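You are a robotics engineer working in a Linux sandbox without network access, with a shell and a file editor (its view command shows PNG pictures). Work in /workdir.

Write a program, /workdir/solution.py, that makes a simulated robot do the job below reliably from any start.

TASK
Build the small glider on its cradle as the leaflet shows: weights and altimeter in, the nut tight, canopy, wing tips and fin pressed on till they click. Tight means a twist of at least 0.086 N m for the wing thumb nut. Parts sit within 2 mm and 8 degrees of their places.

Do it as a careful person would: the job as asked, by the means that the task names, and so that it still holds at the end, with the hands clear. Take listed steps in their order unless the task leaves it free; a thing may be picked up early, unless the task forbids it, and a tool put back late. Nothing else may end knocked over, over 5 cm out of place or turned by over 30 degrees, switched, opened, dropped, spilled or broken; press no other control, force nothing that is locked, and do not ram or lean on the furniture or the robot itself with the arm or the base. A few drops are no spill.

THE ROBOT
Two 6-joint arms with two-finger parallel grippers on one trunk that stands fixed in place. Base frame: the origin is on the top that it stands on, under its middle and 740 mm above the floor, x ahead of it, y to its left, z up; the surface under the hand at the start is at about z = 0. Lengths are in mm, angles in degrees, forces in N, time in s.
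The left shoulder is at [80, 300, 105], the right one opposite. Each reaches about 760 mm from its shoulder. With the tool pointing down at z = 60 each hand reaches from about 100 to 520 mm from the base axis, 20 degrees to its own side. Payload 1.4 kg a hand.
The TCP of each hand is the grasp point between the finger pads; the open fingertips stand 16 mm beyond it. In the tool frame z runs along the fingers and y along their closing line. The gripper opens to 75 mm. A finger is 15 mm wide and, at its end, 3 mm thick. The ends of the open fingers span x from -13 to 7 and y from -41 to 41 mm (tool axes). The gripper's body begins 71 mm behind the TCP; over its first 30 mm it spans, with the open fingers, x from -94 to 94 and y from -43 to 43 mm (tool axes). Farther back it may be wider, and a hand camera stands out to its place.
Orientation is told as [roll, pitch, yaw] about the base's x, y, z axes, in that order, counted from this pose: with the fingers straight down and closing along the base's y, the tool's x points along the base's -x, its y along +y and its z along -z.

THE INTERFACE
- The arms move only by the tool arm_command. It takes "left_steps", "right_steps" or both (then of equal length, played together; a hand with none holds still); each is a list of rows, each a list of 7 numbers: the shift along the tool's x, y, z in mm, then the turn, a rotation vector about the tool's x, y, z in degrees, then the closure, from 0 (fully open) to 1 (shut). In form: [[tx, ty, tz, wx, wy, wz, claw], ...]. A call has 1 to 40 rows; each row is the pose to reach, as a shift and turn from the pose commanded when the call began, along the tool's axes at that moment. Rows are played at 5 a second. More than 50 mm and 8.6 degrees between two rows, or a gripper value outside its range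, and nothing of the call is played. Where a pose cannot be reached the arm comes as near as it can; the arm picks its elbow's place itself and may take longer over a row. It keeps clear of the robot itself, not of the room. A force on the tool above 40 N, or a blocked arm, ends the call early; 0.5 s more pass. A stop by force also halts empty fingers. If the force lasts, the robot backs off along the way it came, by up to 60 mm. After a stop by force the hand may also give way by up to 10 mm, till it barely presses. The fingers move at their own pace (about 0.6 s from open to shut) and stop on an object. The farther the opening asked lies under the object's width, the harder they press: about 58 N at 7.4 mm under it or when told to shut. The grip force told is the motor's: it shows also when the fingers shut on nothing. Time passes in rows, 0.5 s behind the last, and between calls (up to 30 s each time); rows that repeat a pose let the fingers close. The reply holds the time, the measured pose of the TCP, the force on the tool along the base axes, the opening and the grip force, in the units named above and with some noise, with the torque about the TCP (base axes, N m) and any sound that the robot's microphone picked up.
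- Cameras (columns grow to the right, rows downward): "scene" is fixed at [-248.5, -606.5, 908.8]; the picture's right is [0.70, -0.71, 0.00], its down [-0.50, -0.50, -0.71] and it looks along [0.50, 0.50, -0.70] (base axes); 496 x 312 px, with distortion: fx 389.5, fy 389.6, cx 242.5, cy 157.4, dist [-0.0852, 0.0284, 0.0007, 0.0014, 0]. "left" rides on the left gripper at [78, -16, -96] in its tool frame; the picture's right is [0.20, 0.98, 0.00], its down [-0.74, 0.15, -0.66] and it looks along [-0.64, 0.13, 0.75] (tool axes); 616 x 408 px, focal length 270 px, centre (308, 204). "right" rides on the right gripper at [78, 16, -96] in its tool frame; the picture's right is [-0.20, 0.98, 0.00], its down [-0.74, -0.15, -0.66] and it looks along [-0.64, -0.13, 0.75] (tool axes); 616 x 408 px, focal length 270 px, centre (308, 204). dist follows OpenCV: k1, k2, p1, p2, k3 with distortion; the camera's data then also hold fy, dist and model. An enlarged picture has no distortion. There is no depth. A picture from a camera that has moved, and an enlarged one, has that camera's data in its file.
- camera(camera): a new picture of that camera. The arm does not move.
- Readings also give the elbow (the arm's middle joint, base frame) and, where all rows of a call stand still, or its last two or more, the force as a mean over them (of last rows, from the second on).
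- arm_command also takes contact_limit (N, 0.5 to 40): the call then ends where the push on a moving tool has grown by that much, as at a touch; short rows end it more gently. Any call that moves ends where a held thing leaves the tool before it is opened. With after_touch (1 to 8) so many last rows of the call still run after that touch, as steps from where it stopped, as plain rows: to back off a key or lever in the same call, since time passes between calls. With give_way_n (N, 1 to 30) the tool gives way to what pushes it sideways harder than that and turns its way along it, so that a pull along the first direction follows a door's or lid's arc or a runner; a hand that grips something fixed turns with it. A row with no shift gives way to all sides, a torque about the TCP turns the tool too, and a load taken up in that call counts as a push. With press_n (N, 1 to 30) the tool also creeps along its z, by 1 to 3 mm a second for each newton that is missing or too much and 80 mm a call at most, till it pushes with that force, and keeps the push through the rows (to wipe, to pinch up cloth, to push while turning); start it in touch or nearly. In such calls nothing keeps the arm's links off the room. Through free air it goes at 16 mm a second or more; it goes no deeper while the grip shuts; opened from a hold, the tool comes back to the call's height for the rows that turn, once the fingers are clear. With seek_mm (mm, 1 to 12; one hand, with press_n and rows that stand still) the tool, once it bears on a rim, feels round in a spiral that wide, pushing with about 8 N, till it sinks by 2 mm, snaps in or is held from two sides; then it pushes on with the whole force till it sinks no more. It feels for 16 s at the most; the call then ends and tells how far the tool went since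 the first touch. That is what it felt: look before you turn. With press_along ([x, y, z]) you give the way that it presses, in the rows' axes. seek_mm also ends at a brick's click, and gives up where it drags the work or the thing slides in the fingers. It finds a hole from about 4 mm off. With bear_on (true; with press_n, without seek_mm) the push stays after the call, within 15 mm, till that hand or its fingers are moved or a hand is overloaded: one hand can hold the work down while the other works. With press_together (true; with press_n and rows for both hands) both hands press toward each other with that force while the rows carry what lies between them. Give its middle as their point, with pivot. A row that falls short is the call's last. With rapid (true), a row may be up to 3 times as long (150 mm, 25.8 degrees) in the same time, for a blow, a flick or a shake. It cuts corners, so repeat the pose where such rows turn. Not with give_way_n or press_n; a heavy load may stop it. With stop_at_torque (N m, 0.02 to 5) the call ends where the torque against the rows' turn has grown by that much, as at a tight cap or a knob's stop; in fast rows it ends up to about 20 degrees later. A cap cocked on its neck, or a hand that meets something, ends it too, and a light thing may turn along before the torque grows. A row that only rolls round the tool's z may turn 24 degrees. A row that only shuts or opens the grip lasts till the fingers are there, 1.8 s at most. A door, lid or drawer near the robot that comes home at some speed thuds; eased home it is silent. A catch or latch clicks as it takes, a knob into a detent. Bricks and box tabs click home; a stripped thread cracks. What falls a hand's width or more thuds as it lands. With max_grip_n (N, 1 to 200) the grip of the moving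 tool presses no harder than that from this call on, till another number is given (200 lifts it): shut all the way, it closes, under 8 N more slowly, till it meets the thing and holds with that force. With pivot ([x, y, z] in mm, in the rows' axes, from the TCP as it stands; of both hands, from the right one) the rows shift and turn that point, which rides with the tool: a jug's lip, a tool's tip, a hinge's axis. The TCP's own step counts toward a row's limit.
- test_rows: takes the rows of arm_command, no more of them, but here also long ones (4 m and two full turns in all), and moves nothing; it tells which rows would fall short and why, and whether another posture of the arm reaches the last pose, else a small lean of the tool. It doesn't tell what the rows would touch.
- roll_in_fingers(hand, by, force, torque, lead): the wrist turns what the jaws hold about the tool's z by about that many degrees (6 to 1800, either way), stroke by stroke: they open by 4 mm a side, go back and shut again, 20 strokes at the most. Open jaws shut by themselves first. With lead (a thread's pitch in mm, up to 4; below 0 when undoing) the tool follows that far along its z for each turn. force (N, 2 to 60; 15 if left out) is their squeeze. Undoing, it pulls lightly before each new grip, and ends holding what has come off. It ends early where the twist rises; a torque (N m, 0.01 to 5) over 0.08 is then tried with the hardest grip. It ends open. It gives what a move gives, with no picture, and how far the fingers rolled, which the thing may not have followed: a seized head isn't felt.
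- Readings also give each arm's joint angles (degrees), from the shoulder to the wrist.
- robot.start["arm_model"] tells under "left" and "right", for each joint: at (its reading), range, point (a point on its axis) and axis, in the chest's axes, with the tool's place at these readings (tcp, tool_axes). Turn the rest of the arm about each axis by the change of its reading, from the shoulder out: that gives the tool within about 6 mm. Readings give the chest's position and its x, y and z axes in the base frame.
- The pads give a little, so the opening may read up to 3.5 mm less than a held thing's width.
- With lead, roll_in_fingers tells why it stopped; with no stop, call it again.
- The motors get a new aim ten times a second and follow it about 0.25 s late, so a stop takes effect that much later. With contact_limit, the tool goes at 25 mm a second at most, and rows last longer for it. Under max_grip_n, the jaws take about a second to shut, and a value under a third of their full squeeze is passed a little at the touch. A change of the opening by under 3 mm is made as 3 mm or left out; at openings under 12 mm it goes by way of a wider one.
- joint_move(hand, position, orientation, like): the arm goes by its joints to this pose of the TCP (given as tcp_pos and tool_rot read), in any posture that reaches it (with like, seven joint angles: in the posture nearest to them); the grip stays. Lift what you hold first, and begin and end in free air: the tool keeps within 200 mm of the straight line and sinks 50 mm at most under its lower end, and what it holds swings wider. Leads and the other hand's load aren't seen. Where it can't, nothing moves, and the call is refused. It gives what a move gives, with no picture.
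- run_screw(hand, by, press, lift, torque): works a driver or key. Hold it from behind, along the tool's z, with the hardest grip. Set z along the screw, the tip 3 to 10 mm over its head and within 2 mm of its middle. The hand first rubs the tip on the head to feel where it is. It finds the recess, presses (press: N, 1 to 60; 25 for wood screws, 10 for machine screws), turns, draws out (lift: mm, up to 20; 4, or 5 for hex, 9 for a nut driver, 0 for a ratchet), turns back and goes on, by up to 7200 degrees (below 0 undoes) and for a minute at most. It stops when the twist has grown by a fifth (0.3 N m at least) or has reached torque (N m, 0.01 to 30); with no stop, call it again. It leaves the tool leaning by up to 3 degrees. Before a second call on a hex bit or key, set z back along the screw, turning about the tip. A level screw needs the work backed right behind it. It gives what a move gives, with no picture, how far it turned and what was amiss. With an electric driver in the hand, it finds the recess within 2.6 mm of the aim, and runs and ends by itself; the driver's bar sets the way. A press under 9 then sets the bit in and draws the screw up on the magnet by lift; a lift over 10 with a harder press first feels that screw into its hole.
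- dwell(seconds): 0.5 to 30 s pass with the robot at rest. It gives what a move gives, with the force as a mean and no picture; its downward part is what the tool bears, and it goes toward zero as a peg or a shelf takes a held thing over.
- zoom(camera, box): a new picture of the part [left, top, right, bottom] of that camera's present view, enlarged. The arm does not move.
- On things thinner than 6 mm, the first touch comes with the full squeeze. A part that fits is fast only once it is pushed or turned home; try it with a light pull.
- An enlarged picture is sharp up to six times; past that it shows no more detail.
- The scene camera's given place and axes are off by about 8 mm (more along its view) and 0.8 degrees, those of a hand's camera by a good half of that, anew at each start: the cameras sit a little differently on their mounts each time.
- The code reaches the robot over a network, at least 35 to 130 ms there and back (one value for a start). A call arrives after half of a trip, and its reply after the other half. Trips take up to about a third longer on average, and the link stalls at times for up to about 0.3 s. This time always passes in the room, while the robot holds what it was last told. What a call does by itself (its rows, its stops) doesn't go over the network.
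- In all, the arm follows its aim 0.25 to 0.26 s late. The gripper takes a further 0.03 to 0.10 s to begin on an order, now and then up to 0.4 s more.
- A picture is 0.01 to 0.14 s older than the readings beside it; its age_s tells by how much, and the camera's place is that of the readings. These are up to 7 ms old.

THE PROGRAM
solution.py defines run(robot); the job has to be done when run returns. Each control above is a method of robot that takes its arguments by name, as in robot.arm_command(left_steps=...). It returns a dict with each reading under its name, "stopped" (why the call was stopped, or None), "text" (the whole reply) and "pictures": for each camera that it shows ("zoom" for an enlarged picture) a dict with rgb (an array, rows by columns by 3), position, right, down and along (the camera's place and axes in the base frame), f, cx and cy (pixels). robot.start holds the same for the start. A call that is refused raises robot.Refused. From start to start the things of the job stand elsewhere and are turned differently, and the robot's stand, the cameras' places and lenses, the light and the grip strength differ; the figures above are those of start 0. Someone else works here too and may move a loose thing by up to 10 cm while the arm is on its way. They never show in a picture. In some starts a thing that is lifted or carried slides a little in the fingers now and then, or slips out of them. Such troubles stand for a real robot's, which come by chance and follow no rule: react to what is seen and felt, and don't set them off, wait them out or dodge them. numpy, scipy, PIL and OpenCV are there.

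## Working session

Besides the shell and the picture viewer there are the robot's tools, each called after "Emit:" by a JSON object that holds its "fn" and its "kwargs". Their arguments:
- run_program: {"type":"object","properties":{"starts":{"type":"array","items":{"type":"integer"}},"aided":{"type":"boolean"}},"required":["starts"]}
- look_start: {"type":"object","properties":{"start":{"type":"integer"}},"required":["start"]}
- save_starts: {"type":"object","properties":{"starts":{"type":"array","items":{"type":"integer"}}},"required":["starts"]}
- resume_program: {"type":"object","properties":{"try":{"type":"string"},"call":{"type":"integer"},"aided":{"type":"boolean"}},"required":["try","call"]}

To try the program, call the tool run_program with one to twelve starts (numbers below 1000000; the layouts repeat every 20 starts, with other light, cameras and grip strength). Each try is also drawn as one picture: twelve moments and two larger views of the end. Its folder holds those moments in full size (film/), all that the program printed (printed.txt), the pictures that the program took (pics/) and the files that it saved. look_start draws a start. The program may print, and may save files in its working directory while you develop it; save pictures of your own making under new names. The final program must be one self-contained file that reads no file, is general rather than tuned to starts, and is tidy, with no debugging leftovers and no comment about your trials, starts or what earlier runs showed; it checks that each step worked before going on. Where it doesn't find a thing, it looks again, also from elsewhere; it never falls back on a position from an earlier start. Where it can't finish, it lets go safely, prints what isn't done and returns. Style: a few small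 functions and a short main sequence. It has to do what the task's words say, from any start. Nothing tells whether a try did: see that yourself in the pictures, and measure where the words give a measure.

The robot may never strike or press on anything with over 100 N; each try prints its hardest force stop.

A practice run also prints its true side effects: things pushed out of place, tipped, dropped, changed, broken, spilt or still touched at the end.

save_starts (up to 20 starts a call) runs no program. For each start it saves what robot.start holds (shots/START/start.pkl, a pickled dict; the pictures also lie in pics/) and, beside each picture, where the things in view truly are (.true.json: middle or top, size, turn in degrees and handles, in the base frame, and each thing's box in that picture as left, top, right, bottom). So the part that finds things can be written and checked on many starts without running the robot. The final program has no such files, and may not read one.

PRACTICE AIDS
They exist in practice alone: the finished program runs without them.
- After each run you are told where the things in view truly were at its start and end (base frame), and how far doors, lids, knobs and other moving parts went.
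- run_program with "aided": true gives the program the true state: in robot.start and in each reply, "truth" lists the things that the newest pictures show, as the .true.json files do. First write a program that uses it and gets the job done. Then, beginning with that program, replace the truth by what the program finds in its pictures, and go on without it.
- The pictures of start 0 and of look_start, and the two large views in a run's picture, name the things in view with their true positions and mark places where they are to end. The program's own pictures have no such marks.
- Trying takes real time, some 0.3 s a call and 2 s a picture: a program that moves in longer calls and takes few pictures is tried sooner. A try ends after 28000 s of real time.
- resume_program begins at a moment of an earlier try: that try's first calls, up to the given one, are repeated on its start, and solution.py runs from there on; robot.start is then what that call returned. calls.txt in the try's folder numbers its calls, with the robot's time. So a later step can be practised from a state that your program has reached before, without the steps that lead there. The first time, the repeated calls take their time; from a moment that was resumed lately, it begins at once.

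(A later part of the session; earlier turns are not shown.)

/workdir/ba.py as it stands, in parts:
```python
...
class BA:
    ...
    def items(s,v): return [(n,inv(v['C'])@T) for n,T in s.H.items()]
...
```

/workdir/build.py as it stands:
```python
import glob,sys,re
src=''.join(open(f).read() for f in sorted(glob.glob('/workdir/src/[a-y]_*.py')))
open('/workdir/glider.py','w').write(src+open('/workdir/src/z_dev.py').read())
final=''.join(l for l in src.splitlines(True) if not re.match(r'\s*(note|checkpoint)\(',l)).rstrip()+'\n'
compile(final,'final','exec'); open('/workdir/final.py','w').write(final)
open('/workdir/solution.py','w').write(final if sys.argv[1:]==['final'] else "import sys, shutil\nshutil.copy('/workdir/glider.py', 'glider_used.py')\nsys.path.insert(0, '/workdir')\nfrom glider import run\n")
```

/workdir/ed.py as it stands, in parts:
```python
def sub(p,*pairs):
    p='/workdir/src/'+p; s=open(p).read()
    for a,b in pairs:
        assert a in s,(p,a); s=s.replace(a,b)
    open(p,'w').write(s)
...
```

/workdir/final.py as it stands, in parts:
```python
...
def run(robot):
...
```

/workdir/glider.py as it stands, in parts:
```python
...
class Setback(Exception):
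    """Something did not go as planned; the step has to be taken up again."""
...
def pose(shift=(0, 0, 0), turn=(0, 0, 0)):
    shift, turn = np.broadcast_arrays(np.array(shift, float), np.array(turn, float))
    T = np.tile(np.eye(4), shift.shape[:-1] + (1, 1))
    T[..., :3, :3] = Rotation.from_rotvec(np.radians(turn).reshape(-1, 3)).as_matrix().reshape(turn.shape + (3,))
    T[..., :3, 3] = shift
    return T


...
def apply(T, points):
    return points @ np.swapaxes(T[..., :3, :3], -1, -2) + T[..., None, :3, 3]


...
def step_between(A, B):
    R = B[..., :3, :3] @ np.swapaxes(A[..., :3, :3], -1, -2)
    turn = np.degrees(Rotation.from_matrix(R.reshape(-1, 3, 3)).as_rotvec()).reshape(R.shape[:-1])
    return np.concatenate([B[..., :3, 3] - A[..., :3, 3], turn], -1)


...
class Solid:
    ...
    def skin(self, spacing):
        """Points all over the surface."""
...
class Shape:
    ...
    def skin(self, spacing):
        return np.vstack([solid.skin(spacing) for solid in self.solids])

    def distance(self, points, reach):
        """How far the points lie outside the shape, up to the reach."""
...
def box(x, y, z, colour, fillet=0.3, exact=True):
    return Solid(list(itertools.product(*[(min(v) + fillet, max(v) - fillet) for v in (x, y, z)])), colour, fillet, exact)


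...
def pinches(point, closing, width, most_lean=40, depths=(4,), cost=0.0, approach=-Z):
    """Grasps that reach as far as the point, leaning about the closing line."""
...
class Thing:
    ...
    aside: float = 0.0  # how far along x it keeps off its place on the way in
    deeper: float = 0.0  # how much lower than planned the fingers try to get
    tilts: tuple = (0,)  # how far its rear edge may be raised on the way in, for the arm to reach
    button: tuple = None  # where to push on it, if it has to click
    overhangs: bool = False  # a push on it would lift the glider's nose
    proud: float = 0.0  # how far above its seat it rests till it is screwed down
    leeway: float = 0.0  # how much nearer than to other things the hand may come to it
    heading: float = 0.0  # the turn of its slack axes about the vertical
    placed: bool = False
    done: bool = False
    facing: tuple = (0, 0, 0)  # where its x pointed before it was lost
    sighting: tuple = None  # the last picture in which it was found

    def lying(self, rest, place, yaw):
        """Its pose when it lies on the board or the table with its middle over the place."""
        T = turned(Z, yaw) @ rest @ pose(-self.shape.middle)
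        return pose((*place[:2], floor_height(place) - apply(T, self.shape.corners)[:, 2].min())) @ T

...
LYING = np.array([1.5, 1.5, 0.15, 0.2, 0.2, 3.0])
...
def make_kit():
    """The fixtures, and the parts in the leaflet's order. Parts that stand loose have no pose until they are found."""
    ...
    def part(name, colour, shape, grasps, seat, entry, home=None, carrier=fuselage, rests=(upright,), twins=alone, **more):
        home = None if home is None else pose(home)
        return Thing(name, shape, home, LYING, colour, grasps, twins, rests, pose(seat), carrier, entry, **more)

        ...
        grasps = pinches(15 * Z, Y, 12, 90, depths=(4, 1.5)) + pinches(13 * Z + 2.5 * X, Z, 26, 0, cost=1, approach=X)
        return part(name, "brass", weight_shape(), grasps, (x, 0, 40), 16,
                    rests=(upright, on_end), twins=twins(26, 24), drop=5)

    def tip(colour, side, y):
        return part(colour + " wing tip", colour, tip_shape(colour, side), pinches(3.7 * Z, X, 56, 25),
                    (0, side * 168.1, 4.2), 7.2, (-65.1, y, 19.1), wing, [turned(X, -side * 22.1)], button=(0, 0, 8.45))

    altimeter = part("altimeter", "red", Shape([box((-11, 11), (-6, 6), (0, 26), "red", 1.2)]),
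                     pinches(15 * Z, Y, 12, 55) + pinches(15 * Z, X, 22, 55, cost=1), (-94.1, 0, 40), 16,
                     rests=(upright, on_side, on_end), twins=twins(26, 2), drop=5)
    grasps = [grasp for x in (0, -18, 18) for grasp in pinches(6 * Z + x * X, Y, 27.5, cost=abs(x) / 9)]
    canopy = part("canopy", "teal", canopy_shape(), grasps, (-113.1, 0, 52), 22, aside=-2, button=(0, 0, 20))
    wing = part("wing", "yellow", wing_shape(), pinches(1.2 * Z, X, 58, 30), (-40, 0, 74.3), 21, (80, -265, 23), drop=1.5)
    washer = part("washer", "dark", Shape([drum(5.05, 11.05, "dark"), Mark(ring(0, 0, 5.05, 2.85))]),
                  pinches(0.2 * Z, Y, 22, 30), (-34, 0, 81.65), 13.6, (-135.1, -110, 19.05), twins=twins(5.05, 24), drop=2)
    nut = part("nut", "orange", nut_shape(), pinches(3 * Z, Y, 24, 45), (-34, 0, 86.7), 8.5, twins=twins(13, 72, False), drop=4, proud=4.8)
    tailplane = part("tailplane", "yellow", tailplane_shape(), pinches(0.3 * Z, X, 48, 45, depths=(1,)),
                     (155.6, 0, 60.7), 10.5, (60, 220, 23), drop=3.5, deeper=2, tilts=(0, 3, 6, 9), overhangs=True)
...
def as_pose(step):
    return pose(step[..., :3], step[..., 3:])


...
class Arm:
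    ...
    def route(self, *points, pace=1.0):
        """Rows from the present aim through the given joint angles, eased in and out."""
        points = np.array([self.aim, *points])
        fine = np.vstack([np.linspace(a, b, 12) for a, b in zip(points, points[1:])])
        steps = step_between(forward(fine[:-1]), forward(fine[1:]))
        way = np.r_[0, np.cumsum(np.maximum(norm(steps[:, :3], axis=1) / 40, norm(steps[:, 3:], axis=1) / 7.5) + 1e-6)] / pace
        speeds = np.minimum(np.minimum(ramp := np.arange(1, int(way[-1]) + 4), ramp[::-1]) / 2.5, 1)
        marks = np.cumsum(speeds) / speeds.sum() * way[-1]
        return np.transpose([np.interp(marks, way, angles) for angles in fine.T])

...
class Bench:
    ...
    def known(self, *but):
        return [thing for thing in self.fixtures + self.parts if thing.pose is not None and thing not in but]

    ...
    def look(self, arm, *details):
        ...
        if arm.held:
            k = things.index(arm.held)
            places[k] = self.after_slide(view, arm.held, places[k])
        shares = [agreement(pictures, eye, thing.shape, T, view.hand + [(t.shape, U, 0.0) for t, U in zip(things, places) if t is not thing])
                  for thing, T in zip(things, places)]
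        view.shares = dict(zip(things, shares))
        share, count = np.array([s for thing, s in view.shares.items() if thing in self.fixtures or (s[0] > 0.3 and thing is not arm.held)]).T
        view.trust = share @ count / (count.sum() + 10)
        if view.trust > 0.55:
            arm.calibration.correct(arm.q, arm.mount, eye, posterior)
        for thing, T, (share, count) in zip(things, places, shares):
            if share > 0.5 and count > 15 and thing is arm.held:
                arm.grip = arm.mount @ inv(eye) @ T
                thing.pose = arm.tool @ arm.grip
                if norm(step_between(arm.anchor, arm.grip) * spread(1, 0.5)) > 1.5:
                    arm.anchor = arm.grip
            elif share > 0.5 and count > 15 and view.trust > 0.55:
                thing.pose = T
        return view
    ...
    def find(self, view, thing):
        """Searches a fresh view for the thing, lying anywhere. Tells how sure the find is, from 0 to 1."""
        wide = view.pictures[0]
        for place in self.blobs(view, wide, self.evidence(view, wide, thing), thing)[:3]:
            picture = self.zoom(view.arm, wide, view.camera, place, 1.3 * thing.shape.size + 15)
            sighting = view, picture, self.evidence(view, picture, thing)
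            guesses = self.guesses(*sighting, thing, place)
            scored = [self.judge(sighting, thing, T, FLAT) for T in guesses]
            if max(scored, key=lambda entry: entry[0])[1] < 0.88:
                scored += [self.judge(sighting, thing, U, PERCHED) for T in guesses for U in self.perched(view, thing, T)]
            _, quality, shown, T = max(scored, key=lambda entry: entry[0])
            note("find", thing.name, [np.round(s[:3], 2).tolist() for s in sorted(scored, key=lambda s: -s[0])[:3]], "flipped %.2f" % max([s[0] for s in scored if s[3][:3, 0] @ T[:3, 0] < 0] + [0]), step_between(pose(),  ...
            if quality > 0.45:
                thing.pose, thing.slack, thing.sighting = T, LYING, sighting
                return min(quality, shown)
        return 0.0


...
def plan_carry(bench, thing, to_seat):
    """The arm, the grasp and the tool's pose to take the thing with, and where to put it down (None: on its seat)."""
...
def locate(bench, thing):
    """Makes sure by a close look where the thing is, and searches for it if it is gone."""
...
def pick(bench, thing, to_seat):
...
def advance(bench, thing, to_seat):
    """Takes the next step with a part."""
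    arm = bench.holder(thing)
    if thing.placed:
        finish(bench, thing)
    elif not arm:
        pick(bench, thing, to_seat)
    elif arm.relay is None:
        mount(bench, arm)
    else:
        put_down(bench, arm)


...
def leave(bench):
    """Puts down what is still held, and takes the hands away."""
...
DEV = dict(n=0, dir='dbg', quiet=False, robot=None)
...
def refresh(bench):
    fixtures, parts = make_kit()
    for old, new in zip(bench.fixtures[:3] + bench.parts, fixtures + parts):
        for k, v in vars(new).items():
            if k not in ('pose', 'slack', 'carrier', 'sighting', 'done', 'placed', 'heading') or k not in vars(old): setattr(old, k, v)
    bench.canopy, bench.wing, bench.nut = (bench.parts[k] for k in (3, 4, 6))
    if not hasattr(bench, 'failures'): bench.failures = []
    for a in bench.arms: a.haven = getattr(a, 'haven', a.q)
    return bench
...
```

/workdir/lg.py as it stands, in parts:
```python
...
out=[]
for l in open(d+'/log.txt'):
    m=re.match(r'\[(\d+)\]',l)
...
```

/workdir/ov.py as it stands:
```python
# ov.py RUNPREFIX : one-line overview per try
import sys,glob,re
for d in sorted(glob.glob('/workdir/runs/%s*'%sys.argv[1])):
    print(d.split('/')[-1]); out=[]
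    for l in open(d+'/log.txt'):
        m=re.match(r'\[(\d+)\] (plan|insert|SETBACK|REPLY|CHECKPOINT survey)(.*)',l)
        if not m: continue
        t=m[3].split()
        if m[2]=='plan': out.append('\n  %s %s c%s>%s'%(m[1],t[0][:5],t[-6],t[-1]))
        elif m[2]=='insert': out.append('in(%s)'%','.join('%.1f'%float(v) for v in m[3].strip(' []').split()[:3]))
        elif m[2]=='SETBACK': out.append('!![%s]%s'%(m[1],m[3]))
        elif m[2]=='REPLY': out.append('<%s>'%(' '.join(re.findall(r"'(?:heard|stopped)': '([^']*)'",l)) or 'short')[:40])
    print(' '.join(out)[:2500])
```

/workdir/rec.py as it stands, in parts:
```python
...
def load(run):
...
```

```bash
cd /workdir; grep -H "SETBACK" runs/0[2-4][0-7]*/log.txt runs/0[23][89]*/log.txt | grep -v "^runs/048" | sed 's/runs\///; s/\/log.txt//' | cut -c1-170 | awk -F'SETBACK' '{print $2}' | sed 's/[0-9.]\+/N/g' | sort | uniq -c | sort -rn | head -50
```

```text
     26  altimeter it does not go in
      9  canopy it is not where it was
      7  nut it is not where it was
      7  fin the arm fell short
      6  rear weight the arm fell short
      6  rear weight it does not go in
      6  canopy the fingers met something
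      5  canopy there is no room for the hand
      5  canopy it does not click
      4  tailplane it found no way there; nothing moved
      4  green wing tip it found no way there; nothing moved
      4  altimeter there is no room for the hand
      3  nut there is no way to grasp it
      3  fin stopped in row N (right hand): the arm was blocked; the commanded pose is now the measured one
      2  tailplane the tailplane is not to be found
      2  tailplane it is not where it was
      2  tailplane it is gripped at the wrong height
      2  tailplane it does not go in
      2  red wing tip it does not click
      2  nut the fingers met something
      2  canopy the hand meets something
      2  canopy it is gripped at the wrong height
      2  altimeter the fingers met something
      2  altimeter it is not where it was
      1  wing the fingers met something
      1  wing stopped in row N (right hand): the held thing left the tool; the commanded pose is now the measured one
      1  tailplane there is no way to grasp it
      1  tailplane the arm fell short
      1  tailplane it did not stay where it was put down
      1  rear weight the fingers met something
      1  rear weight it is not where it was
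      1  nut it does not go in
      1  green wing tip the arm fell short
      1  green wing tip it does not go in
      1  front weight stopped in row N (right hand): the held thing left the tool; the commanded pose is now the measured one
      1  canopy stopped in row N (left hand): the force on the tool passed its limit at N N (the readings are from after the stop); the commanded pose i
      1  canopy stopped in row N (left hand): the arm was blocked; the commanded pose is now the measured one
      1  canopy it does not sit in its place
```

```bash
cd /workdir; python ov.py 048 | cut -c1-420
```

```text
048_start27

  40 front c0.3>0 !![59] front weight slipped out 
  73 front c13.9>4 
  105 front c7.6>0 !![125] front weight it cannot be placed as it is held 
  145 front c8.1>0 !![161] front weight it cannot be placed as it is held 
  179 front c7.8>0 in(-0.2,0.7,6.1) 
  231 rear c0.3>0 !![255] rear weight slipped out 
  270 rear c9.9>0 in(-0.5,-0.2,5.1) 
  310 altim c1.2>0 <thud> !![330] altimeter slipped out !![344] altimeter there is no way to grasp it !![354] altimeter there is no way to grasp it !![364] altimeter there is no way to grasp it !![374] altimeter there is no way to grasp it !![384] altimeter there is no way to grasp it !![394] altimeter there is no way to grasp it !![404] altimeter there is no way to grasp it 
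  405 canop c0.2>0 !![425] canopy slipped out 
  439 canop c2.3>0 !![451] canopy the hand meets something 
  461 canop c5.0>0 in(-1.7,-1.5,6.7) in(-0.8,-0.4,7.3) in(-1.6,1.2,6.9) in(-0.6,-3.0,7.5) in(1.6,-0.2,1.8) <snap> 
  632 wing c0.9>0 !![652] wing slipped out 
  678 wing c0.9>0 in(0.2,-0.3,0.0) 
  727 washe c2.8>0 !![746] washer slipped out 
  760 washe c1.5>0 in(0.2,-0.6,2.7) 
  816 nut c0.7>0 !![822] nut it is not where it was 
  837 nut c0.6>0 !![856] nut slipped out 
  870 nut c0.6>0 in(-0.5,0.4,4.5) 
  1034 green c0.4>0 !![1054] green wing tip slipped out 
  1071 green c0.9>0 in(-0.1,0.4,2.2) <snap> 
  1124 red c0.4>0 !![1144] red wing tip slipped out 
  1158 red c0.5>0 in(0.1,0.8,2.5) <snap> 
  1209 tailp c4.0>0 !![1231] tailplane slipped out 
  1248 tailp c14.9>0 !![1283] tailplane the arm cannot reach there !![1290] tailplane it cannot be placed as it is held !![1298] tailplane the hand meets something 
  1319 tailp c8.5>0 !![1331] tailplane it is not where it was 
  1342 tailp c11.4>0 in(0.1,-0.2,0.8) <pop> 
  1559 tailp c5.9>0 !![1565] tailplane it is not where it was !![1692] tailplane there is no way to grasp it !![1702] tailplane there is no way to grasp it 
  1703 fin c7.1>1 !![1722] fin slipped out
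048_start29

  45 front c1.0>0 !![63] front weight slipped out 
  78 front c1.0>0 in(0.3,-0.5,3.5) 
  131 rear c0.9>0 !![155] rear weight slipped out 
  169 rear c0.6>0 in(0.1,-0.4,3.9) 
  208 altim c1.6>0 !![230] altimeter slipped out 
  244 altim c4.9>0 in(0.3,-0.2,6.0) 
  294 canop c4.7>0 !![316] canopy slipped out 
  331 canop c5.1>0 in(-1.8,-0.8,5.7) in(-0.4,-0.1,4.5) in(0.2,1.8,4.5) in(-1.4,-1.1,4.7) in(-0.6,-0.2,4.6) in(-1.8,0.4,5.0) !![564] canopy it does not go in 
  585 canop c5.3>0 in(-0.1,-0.0,2.0) <snap> 
  641 nut c6.1>1 <thud> !![661] nut slipped out 
  673 nut c6.6>1 
  710 wing c2.5>0 !![732] wing slipped out 
  750 wing c2.6>0 in(0.1,-0.4,3.6) 
  803 washe c3.0>0 <thud> !![821] washer slipped out 
  930 washe c8.6>0 !![935] washer it is not where it was 
  967 washe c11.3>0 !![971] washer it is not where it was 
  1077 washe c3.5>0 !![1081] washer it is not where it was 
  1208 washe c6.7>0 !![1212] washer it is not where it was 
  1303 washe c15.0>0 !![1320] washer the fingers met something 
  1330 washe c16.9>0 !![1347] washer the fingers met something 
  1357 washe c11.8>0 in(-0.1,-0.7,0.1) 
  1405 nut c1.2>0 in(1.0,0.4,5.7) 
  1462 nut c3.8>0 in(3.1,1.5,5.2) 
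  1528 nut c2.1>0 in(1.8,-0.1,3.7) 
  1581 nut c3.3>0 in(1.1,1.5,3.8) 
  1651 nut c0.7>0 in(0.1,0.3,2.4) !![2022] nut it does not get tight !![2353] nut it does not get tight !![2687] nut it does not get tight !![3020] nut it does not get tight !![3350] nut it does not get tight !![3682] nut it does not get tight !![4013] nut it does not get tight !![4346] nut it does not get tight 
  4348 green c1.0>0 !![4367] green wing tip slipped out 
  4382 green c1.1>0 in(-0.2,-0.1,1.9) <snap> 
  4432 red c0.5>0 !![4453] red wing tip slipped out 
  4467 red c0.7>0 in(-0.1,0.0,1.1) <snap> 
  4517 tailp c7.4>0 !![4541] tailplane slipped out 
  4555 tailp c11.6>0 in(0.1,0.1,1.9) 
  4619 fin c2.8>0 <thud> !![4639] fin slipped out 
  4654 fin c3.5>0 in(-0.0,-0.1,1.9) <snap>
```

```bash
cd /workdir; for r in 048_start27 048_start29; do grep -E "find washer|SETBACK washer|plan washer" runs/$r/log.txt | sed 's/ \+/ /g; s/flipped [0-9.]*//' | sed -E 's/\], \[[0-9., -]*\], \[[0-9., -]*\]\]/]]/' | cut -c1-130 | head -70; done
```

```text
[727] plan washer 2.8 2.0 0.0 0.8 0.8 0
[746] SETBACK washer slipped out
[756] find washer [[0.9, 0.94, 0.97], [0.74, 0.68, 0.78]]  [-133.2 -95.1 14. -27.4 10.5 20.4] #137
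[760] find washer [[1.34, 0.94, 0.97], [1.15, 0.66, 0.74]]  [-133.3 -95.1 14. -27.7 10.4 20.7] #139
[760] plan washer 1.5 0.3 0.4 0.8 0.7 0
[803] plan washer 3.0 2.0 0.2 0.8 0.8 0
[821] SETBACK washer slipped out
[831] find washer [[0.83, 0.76, 0.24], [-0.22, -0.22, 1.0]]  [-77.8 333.3 9. -0. -0. 0.2] #146
[836] find washer [[0.64, 0.57, 0.34]]  [ 65.9 271.7 9. 0. 0. -1.6] #148
[840] find washer [[0.93, 0.65, 0.47], [0.17, 0.16, 1.0]]  [ 67.7 275.4 9. -0. 0. -0.8] #150
[844] find washer [[0.83, 0.76, 0.15], [-0.34, -0.31, 0.52]]  [ 41.3 169.7 9. -0. -0. 0.1] #152
[850] find washer [[0.96, 0.64, 0.66], [-0.15, -0.15, 0.92]]  [ 48. 231.2 9. 0. -0. 1.4] #154
[856] find washer [[0.51, 0.44, 0.16], [-0.29, -0.25, 0.0]]  [-185.3 -11.2 9. -0. -0. -0.8] #156
[857] find washer [[0.82, 0.76, 0.14], [-0.34, -0.3, 0.52]]  [ 41.7 169.6 9. -0. -0. -0.7] #157
[862] find washer [[0.13, 0.07, 0.63], [0.1, 0.14, 0.95]]  [-215.5 126.7 -0. 0. 0. 1.8] #159
[863] find washer [[0.44, 0.38, 0.16]]  [159. 39.9 9. -0. 0. 0. ] #160
[864] find washer [[0.73, 0.66, 0.16], [-0.22, -0.22, 0.92]]  [-76. 333. 9. -0. 0. -1.3] #161
[869] find washer [[0.58, 0.51, 0.6]]  [-65.7 402.6 9. -0. -0. 2.7] #163
[873] find washer [[0.72, 0.65, 0.46], [0.16, 0.16, 1.0]]  [ 67.5 275.8 9. 0. 0. 0.9] #165
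[877] find washer [[0.84, 0.77, 0.17], [-0.34, -0.3, 0.53]]  [ 44.6 170.1 9. 0. -0. -0.5] #167
[883] find washer [[1.01, 0.66, 0.66]]  [ 48.2 226.9 9. 0. -0. -4. ] #169
[889] find washer [[0.74, 0.67, 0.19], [-0.19, -0.16, 0.64]]  [ 39. 170.5 9. -0. -0. 0.3] #171
[894] find washer [[0.88, 0.82, 0.2], [0.03, 0.03, 1.0]]  [120.4 -19.1 9. 0. 0. 0.2] #173
[898] find washer [[0.66, 0.6, 0.65]]  [ 67.1 155.2 9. -0. -0. -3.7] #175
[902] find washer [[0.91, 0.57, 0.63]]  [ 68.2 155.2 9. -0. -0. 1.6] #177
[906] find washer [[0.49, 0.53, 0.66]]  [102.6 -10.7 50.2 33.1 -39.5 -7.7] #179
[910] find washer [[0.88, 0.82, 0.08], [-0.43, -0.39, 0.51]]  [ 37. 181.3 9. -0. 0. 0.2] #181
[914] find washer [[0.5, 0.53, 0.65]]  [102.3 -9.5 51.1 33.6 -39.1 -6.5] #183
[919] find washer [[0.42, 0.36, 0.61], [0.31, 0.35, 1.0]]  [-214.9 307.7 -0. 0. 0. -0.4] #185
[920] find washer [[0.29, 0.23, 0.0], [0.01, 0.01, 0.5]]  [ -72.7 -348.9 9. 0. 0. 1.4] #186
[921] find washer [[0.59, 0.53, 0.55]]  [ 51.5 208.6 9. 0. -0. 0.3] #187
[925] find washer [[0.47, 0.25, 0.34], [-0.09, -0.1, 0.65]]  [ 56.4 189.7 9. 0. -0. 0.9] #189
[926] find washer [[0.81, 0.75, 0.08], [0.0, 0.0, 0.0]]  [120.1 15. 9. 0. 0. -0.2] #190
[930] find washer [[0.73, 0.72, 1.0], [0.36, 0.3, 0.0]]  [-24.9 113.8 77.5 5.3 14.6 -13.5] #192
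[930] plan washer 8.6 6.7 1.0 0.9 0.7 0
[935] SETBACK washer it is not where it was
[946] find washer [[0.25, 0.18, 0.0]]  [122.2 -20.4 9. 0. 0. 0. ] #195
[947] find washer [[0.91, 0.84, 0.08], [-0.3, -0.26, 0.84]]  [120.4 7.9 9. 0. -0. -0.3] #196
[951] find washer [[0.35, 0.38, 0.9], [0.33, 0.26, 0.0]]  [ 40.5 179.2 24.2 -26.4 -12.5 -22. ] #198
[952] find washer [[0.29, 0.22, 0.0], [0.11, 0.14, 0.93]]  [ 38.9 181.6 9. -0. 0. -0. ] #199
[953] find washer [[1.01, 0.94, 0.37]]  [ 111.3 -161.1 9. 0. -0. 0.8] #200
[957] find washer [[0.39, 0.32, 0.1]]  [ 100.8 -161.2 9. 0. 0. -1. ] #202
[958] find washer [[0.7, 0.64, 0.54]]  [ 71.5 155.4 9. 0. -0. 1.2] #203
[962] find washer [[0.55, 0.48, 0.87], [0.22, 0.25, 1.0]]  [ -13.7 -109.6 9. 0. 0. -1.8] #205
[966] find washer [[0.41, 0.34, 0.0], [-0.4, -0.36, 0.65]]  [ 35.5 181.6 9. 0. 0. 0. ] #207
[967] find washer [[0.8, 0.79, 0.98], [0.32, 0.25, 0.0]]  [-37. 103. 79.3 -15.2 7. 12.7] #208
[967] plan washer 11.3 8.9 1.4 1.0 0.7 0
[971] SETBACK washer it is not where it was
[982] find washer [[0.84, 0.77, 0.11]]  [120.1 17.5 9. -0. 0. 0.5] #211
[986] find washer [[0.45, 0.38, 0.25], [-0.02, -0.03, 1.0]]  [ 39.9 178.7 9. 0. 0. 0. ] #213
[987] find washer [[0.32, 0.25, 0.0], [-0.16, -0.17, 0.98]]  [ 46.5 181.7 9. -0. 0. -0.1] #214
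[991] find washer [[0.67, 0.6, 0.54]]  [ 67.3 155.5 9. -0. -0. -1.7] #216
[995] find washer [[0.61, 0.54, 0.85], [0.22, 0.25, 1.0]]  [ -13.9 -117.8 9. 0. 0. -0.7] #218
[999] find washer [[0.92, 0.85, 0.12], [-0.24, -0.2, 0.66]]  [ 35.8 181.1 9. 0. -0. 0.4] #220
[1003] find washer [[0.56, 0.49, 0.61], [0.09, 0.13, 1.0]]  [ -13.7 -116.8 9. 0. -0. -5.2] #222
[1007] find washer [[0.82, 0.75, 0.22], [0.24, 0.23, 0.66]]  [120.3 19. 9. -0. 0. 0.9] #224
[1011] find washer [[0.32, 0.25, 0.0]]  [ 38.4 181.6 9. -0. 0. 0. ] #226
[1012] find washer [[0.43, 0.36, 0.22], [-0.14, -0.14, 0.96]]  [ 45.1 178.8 9. 0. 0. 0. ] #227
[1016] find washer [[0.64, 0.57, 0.52]]  [ 68.2 153.7 9. 0. -0. -3.5] #229
[1020] find washer [[0.6, 0.53, 0.77]]  [ -13.8 -117.6 9. -0. 0. -0.2] #231
[1024] find washer [[0.94, 0.87, 0.22], [-0.37, -0.33, 0.66]]  [ 34.6 181.1 9. -0. 0. 0.1] #233
[1028] find washer [[0.55, 0.48, 0.59], [0.12, 0.15, 1.0]]  [ -14. -117.3 9. -0. 0. -3.5] #235
[1033] find washer [[0.16, 0.09, 0.0]]  [-200.1 -366.5 9. 0. 0. 0. ] #237
[1037] find washer [[0.72, 0.65, 0.3], [-0.04, 0.0, 0.0]]  [-124. -271.9 9. 0. 0. -3.5] #239
[1042] find washer [[0.12, 0.05, 0.81], [0.02, 0.06, 0.95]]  [-213.9 -334.3 -0. -0. -0. 1.6] #241
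[1043] find washer [[0.57, 0.5, 0.1]]  [ -58.9 -420.6 9. 0. 0. -0.4] #242
[1047] find washer [[0.28, 0.21, 0.62], [0.08, 0.11, 0.97]]  [-214.2 -324.1 -0. -0. 0. 1.8] #244
[1048] find washer [[0.2, 0.14, 1.0]]  [-132.7 -252.9 9. -0. -0. 1.4] #245
[1049] find washer [[0.66, 0.59, 0.1]]  [274.1 41.4 9. 0. 0. 0.9] #246
[1053] find washer [[0.64, 0.57, 1.0]]  [-327.4 -285.2 -0. 0. -0. 0.2] #248
[1058] find washer [[0.56, 0.49, 0.53], [-0.14, -0.15, 0.96]]  [-181.9 -1. 9. -0. -0. -1. ] #250
[1063] find washer [[0.68, 0.61, 1.0]]  [-328.2 -285.1 -0. 0. -0. 0.4] #252
[1067] find washer [[0.41, 0.34, 0.44]]  [ -78.8 -346.7 9. -0. 0. 1.3] #254
[1068] find washer [[1.03, 0.96, 1.0]]  [-83.4 -52. 8.9 -0. 0. -0.4] #255
[1072] find washer [[0.49, 0.53, 0.81]]  [ 99.6 13.6 55.4 3.7 -36.2 8.7] #257
```

```bash
cd /workdir; (time python tplan.py 0 1 2 3 4 5 6 7 8 9 > /tmp/plan_a0.txt) 2>&1 | grep real & python tplan.py 10 11 12 13 14 15 16 17 18 19 > /tmp/plan_b0.txt; wait; cat /tmp/plan_a0.txt /tmp/plan_b0.txt | cut -c1-220
```

```text
real	2m39.914s
0 [363. -50.] fron:l5 rear:r0 alti:l10 cano:r0 wing:r10 wash:r10 nut:r10 gree:l5 red :r0 tail:r40 fin:r0>(-140,105,-19)r30 14s
1 [ 413. -100.] fron: rear: alti:l25 cano:r20 wing:r10 wash:r10 nut:r10 gree:l10 red :r0 tail:r45 fin:r30 5s
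2 [ 413. -100.] fron:r30 rear:r0 alti:l15 cano:l25 wing:r10 wash:r10 nut:r15 gree:l10 red :r0 tail:r45 fin:r30 18s
3 [ 413. -100.] fron: rear: alti:r20 cano:l25 wing:r10 wash:r10 nut:l30 gree:l10 red :r0 tail:r45 fin:r30 8s
4 [ 413. -100.] fron: rear: alti:l25 cano:r20 wing:r10 wash:r10 nut:r15 gree:l10 red :r0 tail:r45 fin:r30 4s
5 [413.   0.] fron:l5 rear: alti:l10 cano:l5>(-140,105,40)l10 wing:r20 wash:l15 nut:l40 gree:l0 red :r0 tail:l0>(-170,90,-100)r30 fin:r45 19s
6 [363. -50.] fron:l30>(-140,105,40L)l30 rear: alti:l25 cano:l10 wing:r10 wash:r10 nut:r10 gree:l5 red :r0 tail:r40 fin:r0>(-140,105,-19)r30 64s
7 [363. -50.] fron: rear: alti:l15 cano:l10 wing:r10 wash:r10 nut:r10 gree:l5 red :r0 tail:r40 fin:r0>(-140,105,-19)r30 9s
8 [413.   0.] fron: rear: alti:l10 cano:l25 wing:r20 wash:l15 nut:r10 gree:l0 red :r0 tail:l0>(-170,90,-100)r30 fin:r45 12s
9 [ 413. -100.] fron: rear: alti:r15 cano:l20 wing:r10 wash:r10 nut:r5 gree:l10 red :r0 tail:r45 fin:r30 4s
10 [ 413. -150.] fron:r0 rear:r0 alti:r20 cano:l20 wing:r0 wash:r5 nut: gree:l15 red :r0 tail:r35 fin:r30 6s
11 [ 413. -100.] fron: rear: alti:l30 cano:l10 wing:r10 wash:r10 nut:r10 gree:l10 red :r0 tail:r45 fin:r30 5s
12 [ 413. -100.] fron: rear: alti:l25 cano:r20 wing:r10 wash:r10 nut:r10 gree:l10 red :r0 tail:r45 fin:r30 5s
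13 [ 363. -100.] fron: rear: alti: cano:l10 wing:r5 wash:r5 nut:r20 gree:l5 red :r0 tail:r30 fin:r0>(-140,105,0)r25 12s
14 [ 363. -100.] fron:r5 rear:l30 alti:l10 cano:r0 wing:r5 wash:r5 nut:r5 gree:l5 red :r0 tail:r30 fin:r0>(-140,105,0)r25 26s
15 [ 413. -150.] fron: rear: alti:r20 cano:r5 wing:r0 wash:r5 nut: gree:l15 red :r0 tail:r35 fin:r30 1s
16 [ 363. -100.] fron:r0 rear:r0 alti:l20 cano:r0 wing:r5 wash:r5 nut:r5 gree:l5 red :r0 tail:r30 fin:r0>(-140,105,0)r25 12s
17 [413.   0.] fron:l5 rear:l5 alti:l10 cano:l0 wing:r20 wash:l15 nut:FAIL gree:l0 red :r0 tail:l0>(-170,90,-100)r30 fin:r45 28s
18 [363. -50.] fron:r0 rear: alti:l10 cano:l10 wing:r10 wash:r10 nut:l15 gree:l5 red :r0 tail:r40 fin:r0>(-140,105,-19)r30 12s
19 [363. -50.] fron:l5 rear: alti:l50 cano:r10 wing:r10 wash:r10 nut:r10 gree:l5 red :r0 tail:r40 fin:r0>(-140,105,-19)r30 12s
```

```bash
cd /workdir; python build.py; wc final.py; awk 'length>120{print FNR": "length}' final.py | wc -l; awk 'length>130{print FNR": "$0}' final.py; python -m pyflakes final.py 2>&1 | head; python -m pycodestyle --version
```

```text
 1860 11957 93120 final.py
52
255:     return Shape([Solid([(x, y, z) for y in (105, 525) for x, z in ((130, 9), (322, 9), (255, 276), (235, 276))], "printed", exact=False)])
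259:     return Shape([Solid(np.r_[ring(0, 0, 0, radius, 8), ring(0, 0, top, radius, 8)], "dark", exact=False) for radius, top in ((55, 25), (28, 700))])
263:     body = [(-70.45, 12.5, 35.5), (-70.45, 12.5, 72.8), (-9.1, 12.5, 72.8), (-12.1, 12.5, 35.5), (28.15, 12.5, 49.35), (28.15, 12.5, 60.1)]
320:     rings = [[(back, 0, z), (front, 0, z), (back, side * thick, z), (outer, side * thick, z)] for z, back, front, outer, thick in sections]
445:     fixtures = [Thing("board", board_shape(), pose(), STILL, leeway=1.2), Thing("leaflet", leaflet_shape(), pose(), STILL), fuselage]
469:     nut = part("nut", "orange", nut_shape(), pinches(3 * Z, Y, 24, 45), (-34, 0, 86.7), 8.5, twins=twins(13, 72, False), drop=4, proud=4.8)
494:             masks.append(np.clip((width - off) / 6 + 0.5, 0, 1) * np.clip((saturation - least) / 0.15 + 0.5, 0, 1) * (value > 0.15))
792:         gaps = off_line(camera, -105 * Z, 0 * Z) - 90, off_line(camera, shoulder, elbow) - 55, off_line(body, shoulder, elbow) - 136
934:         shares = [agreement(pictures, eye, thing.shape, T, view.hand + [(t.shape, U, 0.0) for t, U in zip(things, places) if t is not thing])
937:         share, count = np.array([s for thing, s in view.shares.items() if thing in self.fixtures or (s[0] > 0.3 and thing is not arm.held)]).T
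981:         starts = [hunt(picture, arm.mount, covariance, points, np.full(len(points), COLOURS.index("dark"))) for picture in pictures]
990:             confusing |= picture.silhouette([s for s in shape.solids if margin or alike(s.colour, thing.colour)], inv(view.camera) @ T)
1092:     points = np.vstack([skin + side * gap / 2 * Y for side, skin in FINGER_SKIN.items()] + [BODY_SKIN, apply(arm.mount, CAMERA_SKIN)])
1132:         cost += 2 * obscured(bench.known(thing), apply(T, thing.shape.middle[None])[0], tools[..., :3, :] @ arm.mount[:, 3] + 15 * Z)
1136:         free = np.min([clearance(bench.known(thing), raised(tools[chosen], h), *hand_points(arm, width + 5), 5) for h in (0, 22, 45)], 0)
1394:     options = [(*viewpoint(bench, arm, point, distance, bearing, but), arm) for arm in bench.arms for bearing in bearings if not arm.held]
1437:     points = [*hints, (-150, 80), (-150, 280), (-150, -120), (40, -100), (20, -330), (60, 100), (-280, 0), (-170, -330), (-300, 200),
1523:     travel(bench, arm, lifted(arm, arm.joints(tool), headroom(bench, arm, tool) + 10), widest(bench, arm, thing, tool, grasp.width))
1594:     own, shares = ([agreement(v.pictures[1:], v.camera, thing.shape, pose(s * ray) @ thing.pose, bench.blockers(v, thing))[0] for s in shifts]
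1614:     options = [(*best_twin(bench, arm, raised(thing.tilted(tilt), spare), thing.entry - spare + 12), tilt) for tilt in thing.tilts]
python3.13: No module named pyflakes
python3.13: No module named pycodestyle
```

```bash
cd /workdir; cat rp.py | head -40; awk 'length>120{print FNR": "$0}' final.py | awk 'length<=137' | cut -c1-150
```

```text
# offline replay: bench,robot=replay(run,checkpoint,first_call_of_run)
from glider import *
import glider, glob, rec
class Replay:
    def __init__(s,calls,count): s.calls=calls; s.count=count; s.start={}
    def __getattr__(s,name):
        def call(**kw):
            n,k,r=s.calls.pop(0); s.count+=1
            assert n==name,(n,name,s.count); s.kw=k
            return r
        return call
def replay(run,cp,first):
    data=rec.load(run)[1:]
    robot=Replay(data,0); bench=resume(robot,run,cp); robot.calls=data[robot.count-first:]
    DEV['robot']=robot; DEV['dir']='/workdir/pics/rp'
    return bench,robot
def advance(bench,robot):
    "plays recorded moves up to the next picture; returns the arm that takes it"
    while robot.calls[0][0]!='camera':
        n,k,r=robot.calls.pop(0); robot.count+=1
        for a in bench.arms:
            if a.side+'_steps' in k or k.get('hand')==a.side: a.take_in(r)
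    return bench.arms[robot.calls[0][1]['camera']=='right']
def relook(bench,robot):
    arm=advance(bench,robot); n=0
    while robot.calls[1+n][0]=='zoom': n+=1
    return arm,bench.look(arm,*[(np.zeros(3),50)]*n)
201:     return Solid(list(itertools.product(*[(min(v) + fillet, max(v) - fillet) for v in (x, y, z)])), colour, fillet, exact)
210:     return Solid(np.r_[ring(0, 0, fillet, radius - fillet), ring(0, 0, height - fillet, radius - fillet)], colour, fillet)
237:     pieces = [box((-193.2, -181.1), (-11.9, 11.9), (9, 45.6), "blue"), box((181.4, 192.4), (-7.7, 7.7), (9, 55.7), "blue"),
242:     for x, floor, top, inner in (((-144.3, -126.2), 34, 47, 15.6), ((-38.9, -20.8), 34, 47, 15.6), ((109.5, 127.7), 51, 58, 5.1)):
266:     return Shape([box((-149.65, -76.6), (-10.56, 10.56), (52, 56), "tan", 0.7), oblong((-105.4, -82.8), (-6.2, 6.2), 56),
269:                   Solid(mirrored(body), "plain", 1.5), Solid(mirrored(nose), "plain", 1.5, exact=False), Solid(boom, "dark"),
270:                   pin(-34, 0, 74.3, 95.25, 2.5), pin(-56, 0, 74.3, 81.35, 2), box((131.65, 180), (-9, 9), (57.1, 60.7), "dark"),
276:     pieces = [box((-29, 29), (-16, 16), (0, 7.35), "plain"), Mark(ring(-16, 0, 7.35, 2.38)), Mark(ring(6, 0, 7.35, 2.87))]
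319:     sections = (16, -6.2, 5.2, 5.8, 2.5), (-12.5, -27.3, 7, 7.1, 6.6), (-49.3, -51, 8.7, 8.7, 20.2), (-66, -94, 2, 9.2, 25)
329:     return Solid([(x, side * y, z) for z, back, front, thick in sections for x in (back, front) for y in (0, thick)], "dark")
448:     def part(name, colour, shape, grasps, seat, entry, home=None, carrier=fuselage, rests=(upright,), twins=alone, **more):
466:     wing = part("wing", "yellow", wing_shape(), pinches(1.2 * Z, X, 58, 30), (-40, 0, 74.3), 21, (80, -265, 23), drop=1.5)
468:                   pinches(0.2 * Z, Y, 22, 30), (-34, 0, 81.65), 13.6, (-135.1, -110, 19.05), twins=twins(5.05, 24), drop=2)
476:     return fixtures, [weight("front weight", -137.1), weight("rear weight", -119.2), altimeter, canopy, wing, washer, nut,
494:             masks.append(np.clip((width - off) / 6 + 0.5, 0, 1) * np.clip((saturation - least) / 0.15 + 0.5, 0, 1) * (value > 0.15))
615:         return eye, ride, [(ride if t is held else np.eye(4)) @ nudged(t.pose, d) for t, d in zip(things, x[6:-1].reshape(-1, 6))]
625:                 J[:, :6], J[:, 6 + 6 * k:12 + 6 * k] = -sensitivity(s, eye) * (thing is not held), sensitivity(s, places[k])
722:         return as_pose(x[..., self.STAND]) @ forward(q + self.bending(q, x)) @ as_pose(x[..., self.FLANGE] + x[..., self.LOCAL])
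757:         self.ideal = self.anchor = self.grip = None  # its pose in the tool's frame: as planned, since it last slid, as last seen
785:         """How far the arm stays from its joints' stops and from itself at a pose of the tool; not on the other's ground."""
792:         gaps = off_line(camera, -105 * Z, 0 * Z) - 90, off_line(camera, shoulder, elbow) - 55, off_line(body, shoulder, elbow) - 136
826:         way = np.r_[0, np.cumsum(np.maximum(norm(steps[:, :3], axis=1) / 40, norm(steps[:, 3:], axis=1) / 7.5) + 1e-6)] / pace
865:     return a in (b, "printed") or (a in HUES and b in HUES and abs(HUES[a][0] - HUES[b][0]) < HUES[a][1] + HUES[b][1] + 2)
929:             eye, posterior, places = fit(pictures, camera, covariance, things, hand, (1.0, 0.5, 0.25), eye, arm.held, places)
981:         starts = [hunt(picture, arm.mount, covariance, points, np.full(len(points), COLOURS.index("dark"))) for picture in pictures]
982:         mounts = [fit(pictures, arm.mount, covariance, fingers, [], (1.5, 1, 0.5, 0.3, 0.3), start)[0] for start in starts]
983:         arm.mount = max(mounts, key=lambda mount: sum(agreement(pictures, mount, t.shape, t.pose, [])[0] for t in fingers))
1006:             if area > 15 and 40 < depth < 550 and 0.15 < share < 2.5 and -450 < place[0] < 330 and -500 < place[1] < 600:
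1047:         """Fits a guessed pose to the picture. Tells its rank, how well it fits, how much of it is in view, and the pose."""
1068:                 scored += [self.judge(sighting, thing, U, PERCHED) for T in guesses for U in self.perched(view, thing, T)]
1112:     hidden = [thing.shape.hides(inv(thing.pose)[:3] @ np.r_[point, 1], apply(inv(thing.pose), flat), 3) for thing in things]
1127:     cost = np.where((room > 3) & (tools[..., 2, 2] < -0.5), np.maximum(12 - room, 0) / 5 + 2 * (1 + tools[..., 2, 2]), np.inf)
1142:     """Poses on free patches of the board, so many for each way of lying, where the thing can be put down and taken anew."""
1197:     """How much room the arm and the points that ride with it lack on a way through joint angles; 0 if they are clear."""
1591:         travel(bench, helper, helper.joints(outward @ pose((np.clip(np.hypot(x, y) - 250, 130, 330), 0, 210), 150 * Y)), OPEN)
1614:     options = [(*best_twin(bench, arm, raised(thing.tilted(tilt), spare), thing.entry - spare + 12), tilt) for tilt in thing.tilts]
```

```bash
cd /workdir; cat > e.py <<'EOF'
from ed import *
sub('d_arm.py',('''        points = np.array([self.aim, *points])
''','''        points = np.array([self.aim, *points])
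        if np.isnan(points).any():
            raise Setback("the arm cannot reach there")
'''))
sub('b_kit.py',('''    altimeter = part("altimeter", "red", Shape([box((-11, 11), (-6, 6), (0, 26), "red", 1.2)]),
                     pinches(15 * Z, Y, 12, 55) + pinches(15 * Z, X, 22, 55, cost=1), (-94.1, 0, 40), 16,
''','''    grasps = pinches(15 * Z, Y, 12, 90) + pinches(15 * Z, X, 22, 90, cost=1)
    grasps += pinches(13 * Z + 2.5 * Y, Z, 26, 0, cost=2, approach=Y) + pinches(13 * Z - 2.5 * X, Z, 26, 0, cost=2, approach=X)
    altimeter = part("altimeter", "red", Shape([box((-11, 11), (-6, 6), (0, 26), "red", 1.2)]), grasps, (-94.1, 0, 40), 16,
'''),('''    placed: bool = False
''','''    found: bool = False
    placed: bool = False
'''))
sub('e_see.py',('''            if quality > 0.45:
                thing.pose, thing.slack, thing.sighting = T, LYING, sighting
''','''            if quality > (0.8 if thing.colour == "dark" else 0.45):  # shadows are dark too
                thing.pose, thing.slack, thing.sighting, thing.found = T, LYING, sighting, True
'''),('''view.trust > 0.55:
                thing.pose = T
''','''view.trust > 0.55:
                thing.pose, thing.found = T, True
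'''))
sub('i_main.py',('''    elif not arm:
        pick(''','''    elif not thing.found:
        locate(bench, thing)
    elif not arm:
        pick('''))
sub('z_dev.py',("'placed', 'heading')","'placed', 'heading', 'found')"),("    if not hasattr(bench, 'failures')","    for t in bench.parts: t.found = True\n    if not hasattr(bench, 'failures')"))
EOF
python e.py; python build.py
cat > t.py <<'EOF'
from glider import *
import time
b=refresh(pickle.load(open('runs/048_start27/cp_p1_2.pkl','rb'))[0]) if 0 else None
import glob; print(sorted(glob.glob('runs/048_start27/cp_p[12]*')))
EOF
python t.py; grep -E "find altim" runs/048_start27/log.txt | cut -c1-200 | head
```

```text
['runs/048_start27/cp_p10_0.pkl', 'runs/048_start27/cp_p1_0.pkl', 'runs/048_start27/cp_p1_2.pkl', 'runs/048_start27/cp_p1_3.pkl', 'runs/048_start27/cp_p1_4.pkl', 'runs/048_start27/cp_p2_0.pkl']
[18] find altimeter [[0.92, 0.88, 1.0], [0.92, 0.88, 1.0], [0.56, 0.56, 1.0]] flipped 0.00 [-40.8 211.    8.8   0.    0.   67.4] #6
[32] find altimeter [[1.44, 0.98, 1.0], [1.44, 0.98, 1.0], [0.99, 0.76, 1.0]] flipped 0.00 [-40.8 210.9   8.8   0.    0.   67.3] #14
[340] find altimeter [[0.96, 0.96, 1.0], [0.87, 0.8, 1.0], [0.82, 0.79, 1.0]] flipped 0.82 [-42.  199.2  14.8  37.3 104.5 104.5] #67
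[344] find altimeter [[1.39, 0.93, 1.0], [1.34, 0.85, 1.0], [1.0, 0.65, 1.0]] flipped 1.34 [-41.8 199.4  14.7  37.3 104.5 104.6] #69
```

```bash
cd /workdir; cat > t.py <<'EOF'
from glider import *
import time
b=refresh(pickle.load(open('runs/048_start27/cp_p2_0.pkl','rb'))[0])
for a in b.arms: a.held=None
t=b.parts[2]; t.pose=as_pose(np.array([-41.8,199.4,14.7,37.3,104.5,104.6])); t0=time.time()
for leg in range(4):
    arm,g,T,place=plan_carry(b,t,True); print(arm.side,g.width,T[:3,2].round(2),None if place is None else step_between(pose(),place).round(0),time.time()-t0)
    if place is None: break
    t.pose=place
# random lying places
rng=np.random.default_rng(0); DEV['quiet']=True; out=[]
for k in range(14):
    while True:
        T=t.lying(t.rests[1+k%2],np.r_[rng.uniform(-170,0),rng.uniform(-100,260),0],rng.uniform(0,360))
        if min(o.shape.distance(apply(inv(o.pose),apply(T,t.shape.skin(4))),10).min() for o in b.known(t))>1: break
    t.pose=T; txt=''; t0=time.time()
    for leg in range(4):
        try: arm,g,U,place=plan_carry(b,t,True)
        except Setback: txt+='FAIL'; break
        txt+='%s%d/%d '%(arm.side[0],round(np.degrees(np.arccos(min(1,abs(U[2,2]))))),g.width)
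        if place is None: break
        t.pose=place
    print(T[:2,3].round(0),1+k%2,txt,'%.0fs'%(time.time()-t0),flush=True)
EOF
timeout 500 python t.py & (timeout 500 python tplan.py 1 3 4 7 8 9 11 12 15 19 | cut -c1-90); wait
```

```text
[0] plan altimeter 26.0 1.3 5.0 1.2 0.4 53
left 22 [-0.05 -0.07 -1.  ] [-153.  107.   15.   74.   62.   62.] 16.28506875038147
[0] plan altimeter 14.5 7.6 5.0 1.9 0.4 0
right 22 [ 0.63 -0.11 -0.77] None 20.852012872695923
[-65.  10.] 1 FAIL 14s
[-178.  200.] 2 r45/12 l10/12  5s
[-11. 207.] 1 l40/22 l10/12  4s
[-23. -75.] 2 r0/26 r35/12  8s
[-137.  198.] 1 l0/26 r40/22  18s
1 [ 413. -100.] fron: rear: alti:l25 cano:r20 wing:r10 wash:r10 nut:r10 gree:l10 red :r0 t
3 [ 413. -100.] fron: rear: alti:r20 cano:l25 wing:r10 wash:r10 nut:l30 gree:l10 red :r0 t
4 [ 413. -100.] fron: rear: alti:l25 cano:r20 wing:r10 wash:r10 nut:r15 gree:l10 red :r0 t
7 [363. -50.] fron: rear: alti:l15 cano:l10 wing:r10 wash:r10 nut:r10 gree:l5 red :r0 tail
8 [413.   0.] fron: rear: alti:l10 cano:l25 wing:r20 wash:l15 nut:r10 gree:l0 red :r0 tail
9 [ 413. -100.] fron: rear: alti:r15 cano:l20 wing:r10 wash:r10 nut:r5 gree:l10 red :r0 ta
11 [ 413. -100.] fron: rear: alti:l30 cano:l10 wing:r10 wash:r10 nut:r10 gree:l10 red :r0 
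12 [ 413. -100.] fron: rear: alti:l25 cano:r20 wing:r10 wash:r10 nut:r10 gree:l10 red :r0 
15 [ 413. -150.] fron: rear: alti:r20 cano:r5 wing:r0 wash:r5 nut: gree:l15 red :r0 tail:r
19 [363. -50.] fron:l5 rear: alti:l50 cano:r10 wing:r10 wash:r10 nut:r10 gree:l5 red :r0 t
[-132.   50.] 2 l35/12  4s
[-138.  134.] 1 l50/22 l10/12  4s
[-78.  38.] 2 r0/26 r35/12  8s
[  7. 139.] 1 l0/22 r40/22  17s
[-62.  30.] 2 l35/12  4s
[-59.  84.] 1 r45/22 l10/12  4s
[-104.   94.] 2 l0/26 r35/12  8s
[-77.  12.] 1 l25/22 l40/22  18s
[-159.  212.] 2 l35/12  4s
```

```bash
cd /workdir; cp final.py old/ref_final.py; cp -r src old/src_049; cat > reg.py <<'EOF'
# reg.py FILE RUN OUT [limit]: replays recorded replies to a program and writes down its commands
import sys,rec,importlib.util,numpy as np,json,time
spec=importlib.util.spec_from_file_location('prog',sys.argv[1]); m=importlib.util.module_from_spec(spec); sys.modules['prog']=m; spec.loader.exec_module(m)
R=rec.load(sys.argv[2]); out=open(sys.argv[3],'w'); limit=int(sys.argv[4]) if len(sys.argv)>4 else len(R)
class End(BaseException): pass
def key(n,k): return n,k.get('camera') or k.get('hand') or [s for s in k if s.endswith('_steps')]
class Robot:
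    start=R[0]; i=1; n=0
    class Refused(Exception): pass
    def __getattr__(s,name):
        def call(**kw):
            s.n+=1
            if s.n>limit or s.i>=len(R): raise End
            js=[j for j in [*range(s.i,min(s.i+12,len(R))),*range(s.i-1,0,-1),*range(s.i,len(R))] if key(*R[j][:2])==key(name,kw)]
            j=js[0]
            if s.i<=j<s.i+12: s.i=j+1
            print(j,name,{k:(np.round(v,3)+0.0).tolist() if isinstance(v,list) else v for k,v in kw.items()},file=out,flush=True)
            return R[j][2]
        return call
t=time.time()
try: m.run(Robot())
except End: print('end')
print('%.0f s'%(time.time()-t))
EOF
(timeout 560 python reg.py old/ref_final.py 047_start35 /tmp/ref35.txt > /tmp/ref35.out 2>&1 &  timeout 560 python reg.py old/ref_final.py 046_start27 /tmp/ref27.txt > /tmp/ref27.out 2>&1; wait); cat /tmp/ref35.out /tmp/ref27.out | cut -c1-200; wc -l /tmp/ref35.txt /tmp/ref27.txt; tail -n1 /tmp/ref35.txt | cut -c1-50;  tail -n1 /tmp/ref27.txt | cut -c1-50
```

```text
front weight: stopped in row 9 (right hand): the held thing left the tool; the commanded pose is now the measured one
front weight: the hand does not get there
the front weight is not to be found
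Not done: front weight, rear weight, altimeter, canopy, wing, washer, nut, green wing tip, red wing tip, tailplane, fin
22 s
rear weight: the hand does not get there
the rear weight is not to be found
Not done: rear weight, altimeter, canopy, wing, washer, nut, green wing tip, red wing tip, tailplane, fin
26 s
   199 /tmp/ref35.txt
   218 /tmp/ref27.txt
   417 total
74 arm_command {'left_steps': [[1.629, -2.407, -3.
258 arm_command {'left_steps': [[-1.903, -2.091, -
```

```bash
cd /workdir; cat > reg.py <<'EOF'
# reg.py FILE RUN OUT: replays recorded replies to a program, from each checkpoint on, and writes down its commands
import sys,rec,importlib.util,numpy as np,time,glob,pickle,re,contextlib
spec=importlib.util.spec_from_file_location('glider',sys.argv[1]); m=importlib.util.module_from_spec(spec); sys.modules['glider']=m; spec.loader.exec_module(m)
R=rec.load(sys.argv[2]); out=open(sys.argv[3],'w')
class End(BaseException): pass
def key(n,k): return n,k.get('camera') or k.get('hand') or [s for s in k if s.endswith('_steps')]
class Robot:
    start=R[0]
    class Refused(Exception): pass
    def __init__(s,i,limit): s.i=i; s.limit=limit
    def __getattr__(s,name):
        def call(**kw):
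            s.limit-=1
            if s.limit<0 or s.i>=len(R): raise End
            j=[j for j in [*range(s.i,min(s.i+4,len(R))),*range(s.i-1,0,-1),*range(s.i,len(R))] if key(*R[j][:2])==key(name,kw)][0]
            if s.i<=j<s.i+4: s.i=j+1
            print(j,name,{k:(np.round(v,2)+0.0).tolist() if isinstance(v,list) else v for k,v in kw.items()},file=out,flush=True)
            return R[j][2]
        return call
t=time.time()
with contextlib.redirect_stdout(out):
    with contextlib.suppress(End): m.run(Robot(1,110))
    cps=sorted([(pickle.load(open(f,'rb')),f) for f in glob.glob('runs/%s/cp_p*.pkl'%sys.argv[2])],key=lambda c:c[0][1])
    for (b,n,_),f in cps:
        robot=b.robot=Robot(n+1,70); print(f)
        fixtures,parts=m.make_kit()
        for old,new in zip(b.fixtures+b.parts[:0],fixtures): old.shape=new.shape
        for old,new in zip(b.parts,parts):
            for k,v in vars(new).items():
                if k not in ('pose','slack','carrier','sighting','done','placed','heading'): setattr(old,k,v)
            old.found=True
        for a in b.arms: a.robot=robot
        try: m.advance(b,next(p for p in b.parts if not p.done),True)
        except End: print('end')
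        except StopIteration: m.leave(b)
        except (m.Setback,m.Impasse) as e: print('setback',e)
print('%.0f s'%(time.time()-t))
EOF
(timeout 560 python reg.py old/ref_final.py 047_start35 /tmp/ref35.txt > /tmp/ref35.out 2>&1 &  timeout 560 python reg.py old/ref_final.py 046_start27 /tmp/ref27.txt > /tmp/ref27.out 2>&1; wait); cat /tmp/ref35.out /tmp/ref27.out | cut -c1-200; wc -l /tmp/ref35.txt /tmp/ref27.txt; grep -E "^(setback|end)" /tmp/ref35.txt /tmp/ref27.txt | sort | uniq -c
```

```text
93 s
103 s
   785 /tmp/ref35.txt
   862 /tmp/ref27.txt
  1647 total
      3 /tmp/ref27.txt:end
      1 /tmp/ref27.txt:setback it is gripped at the wrong height
      1 /tmp/ref27.txt:setback the hand does not get there
      1 /tmp/ref35.txt:end
      1 /tmp/ref35.txt:setback the fingers did not close on it
      2 /tmp/ref35.txt:setback the hand does not get there
```

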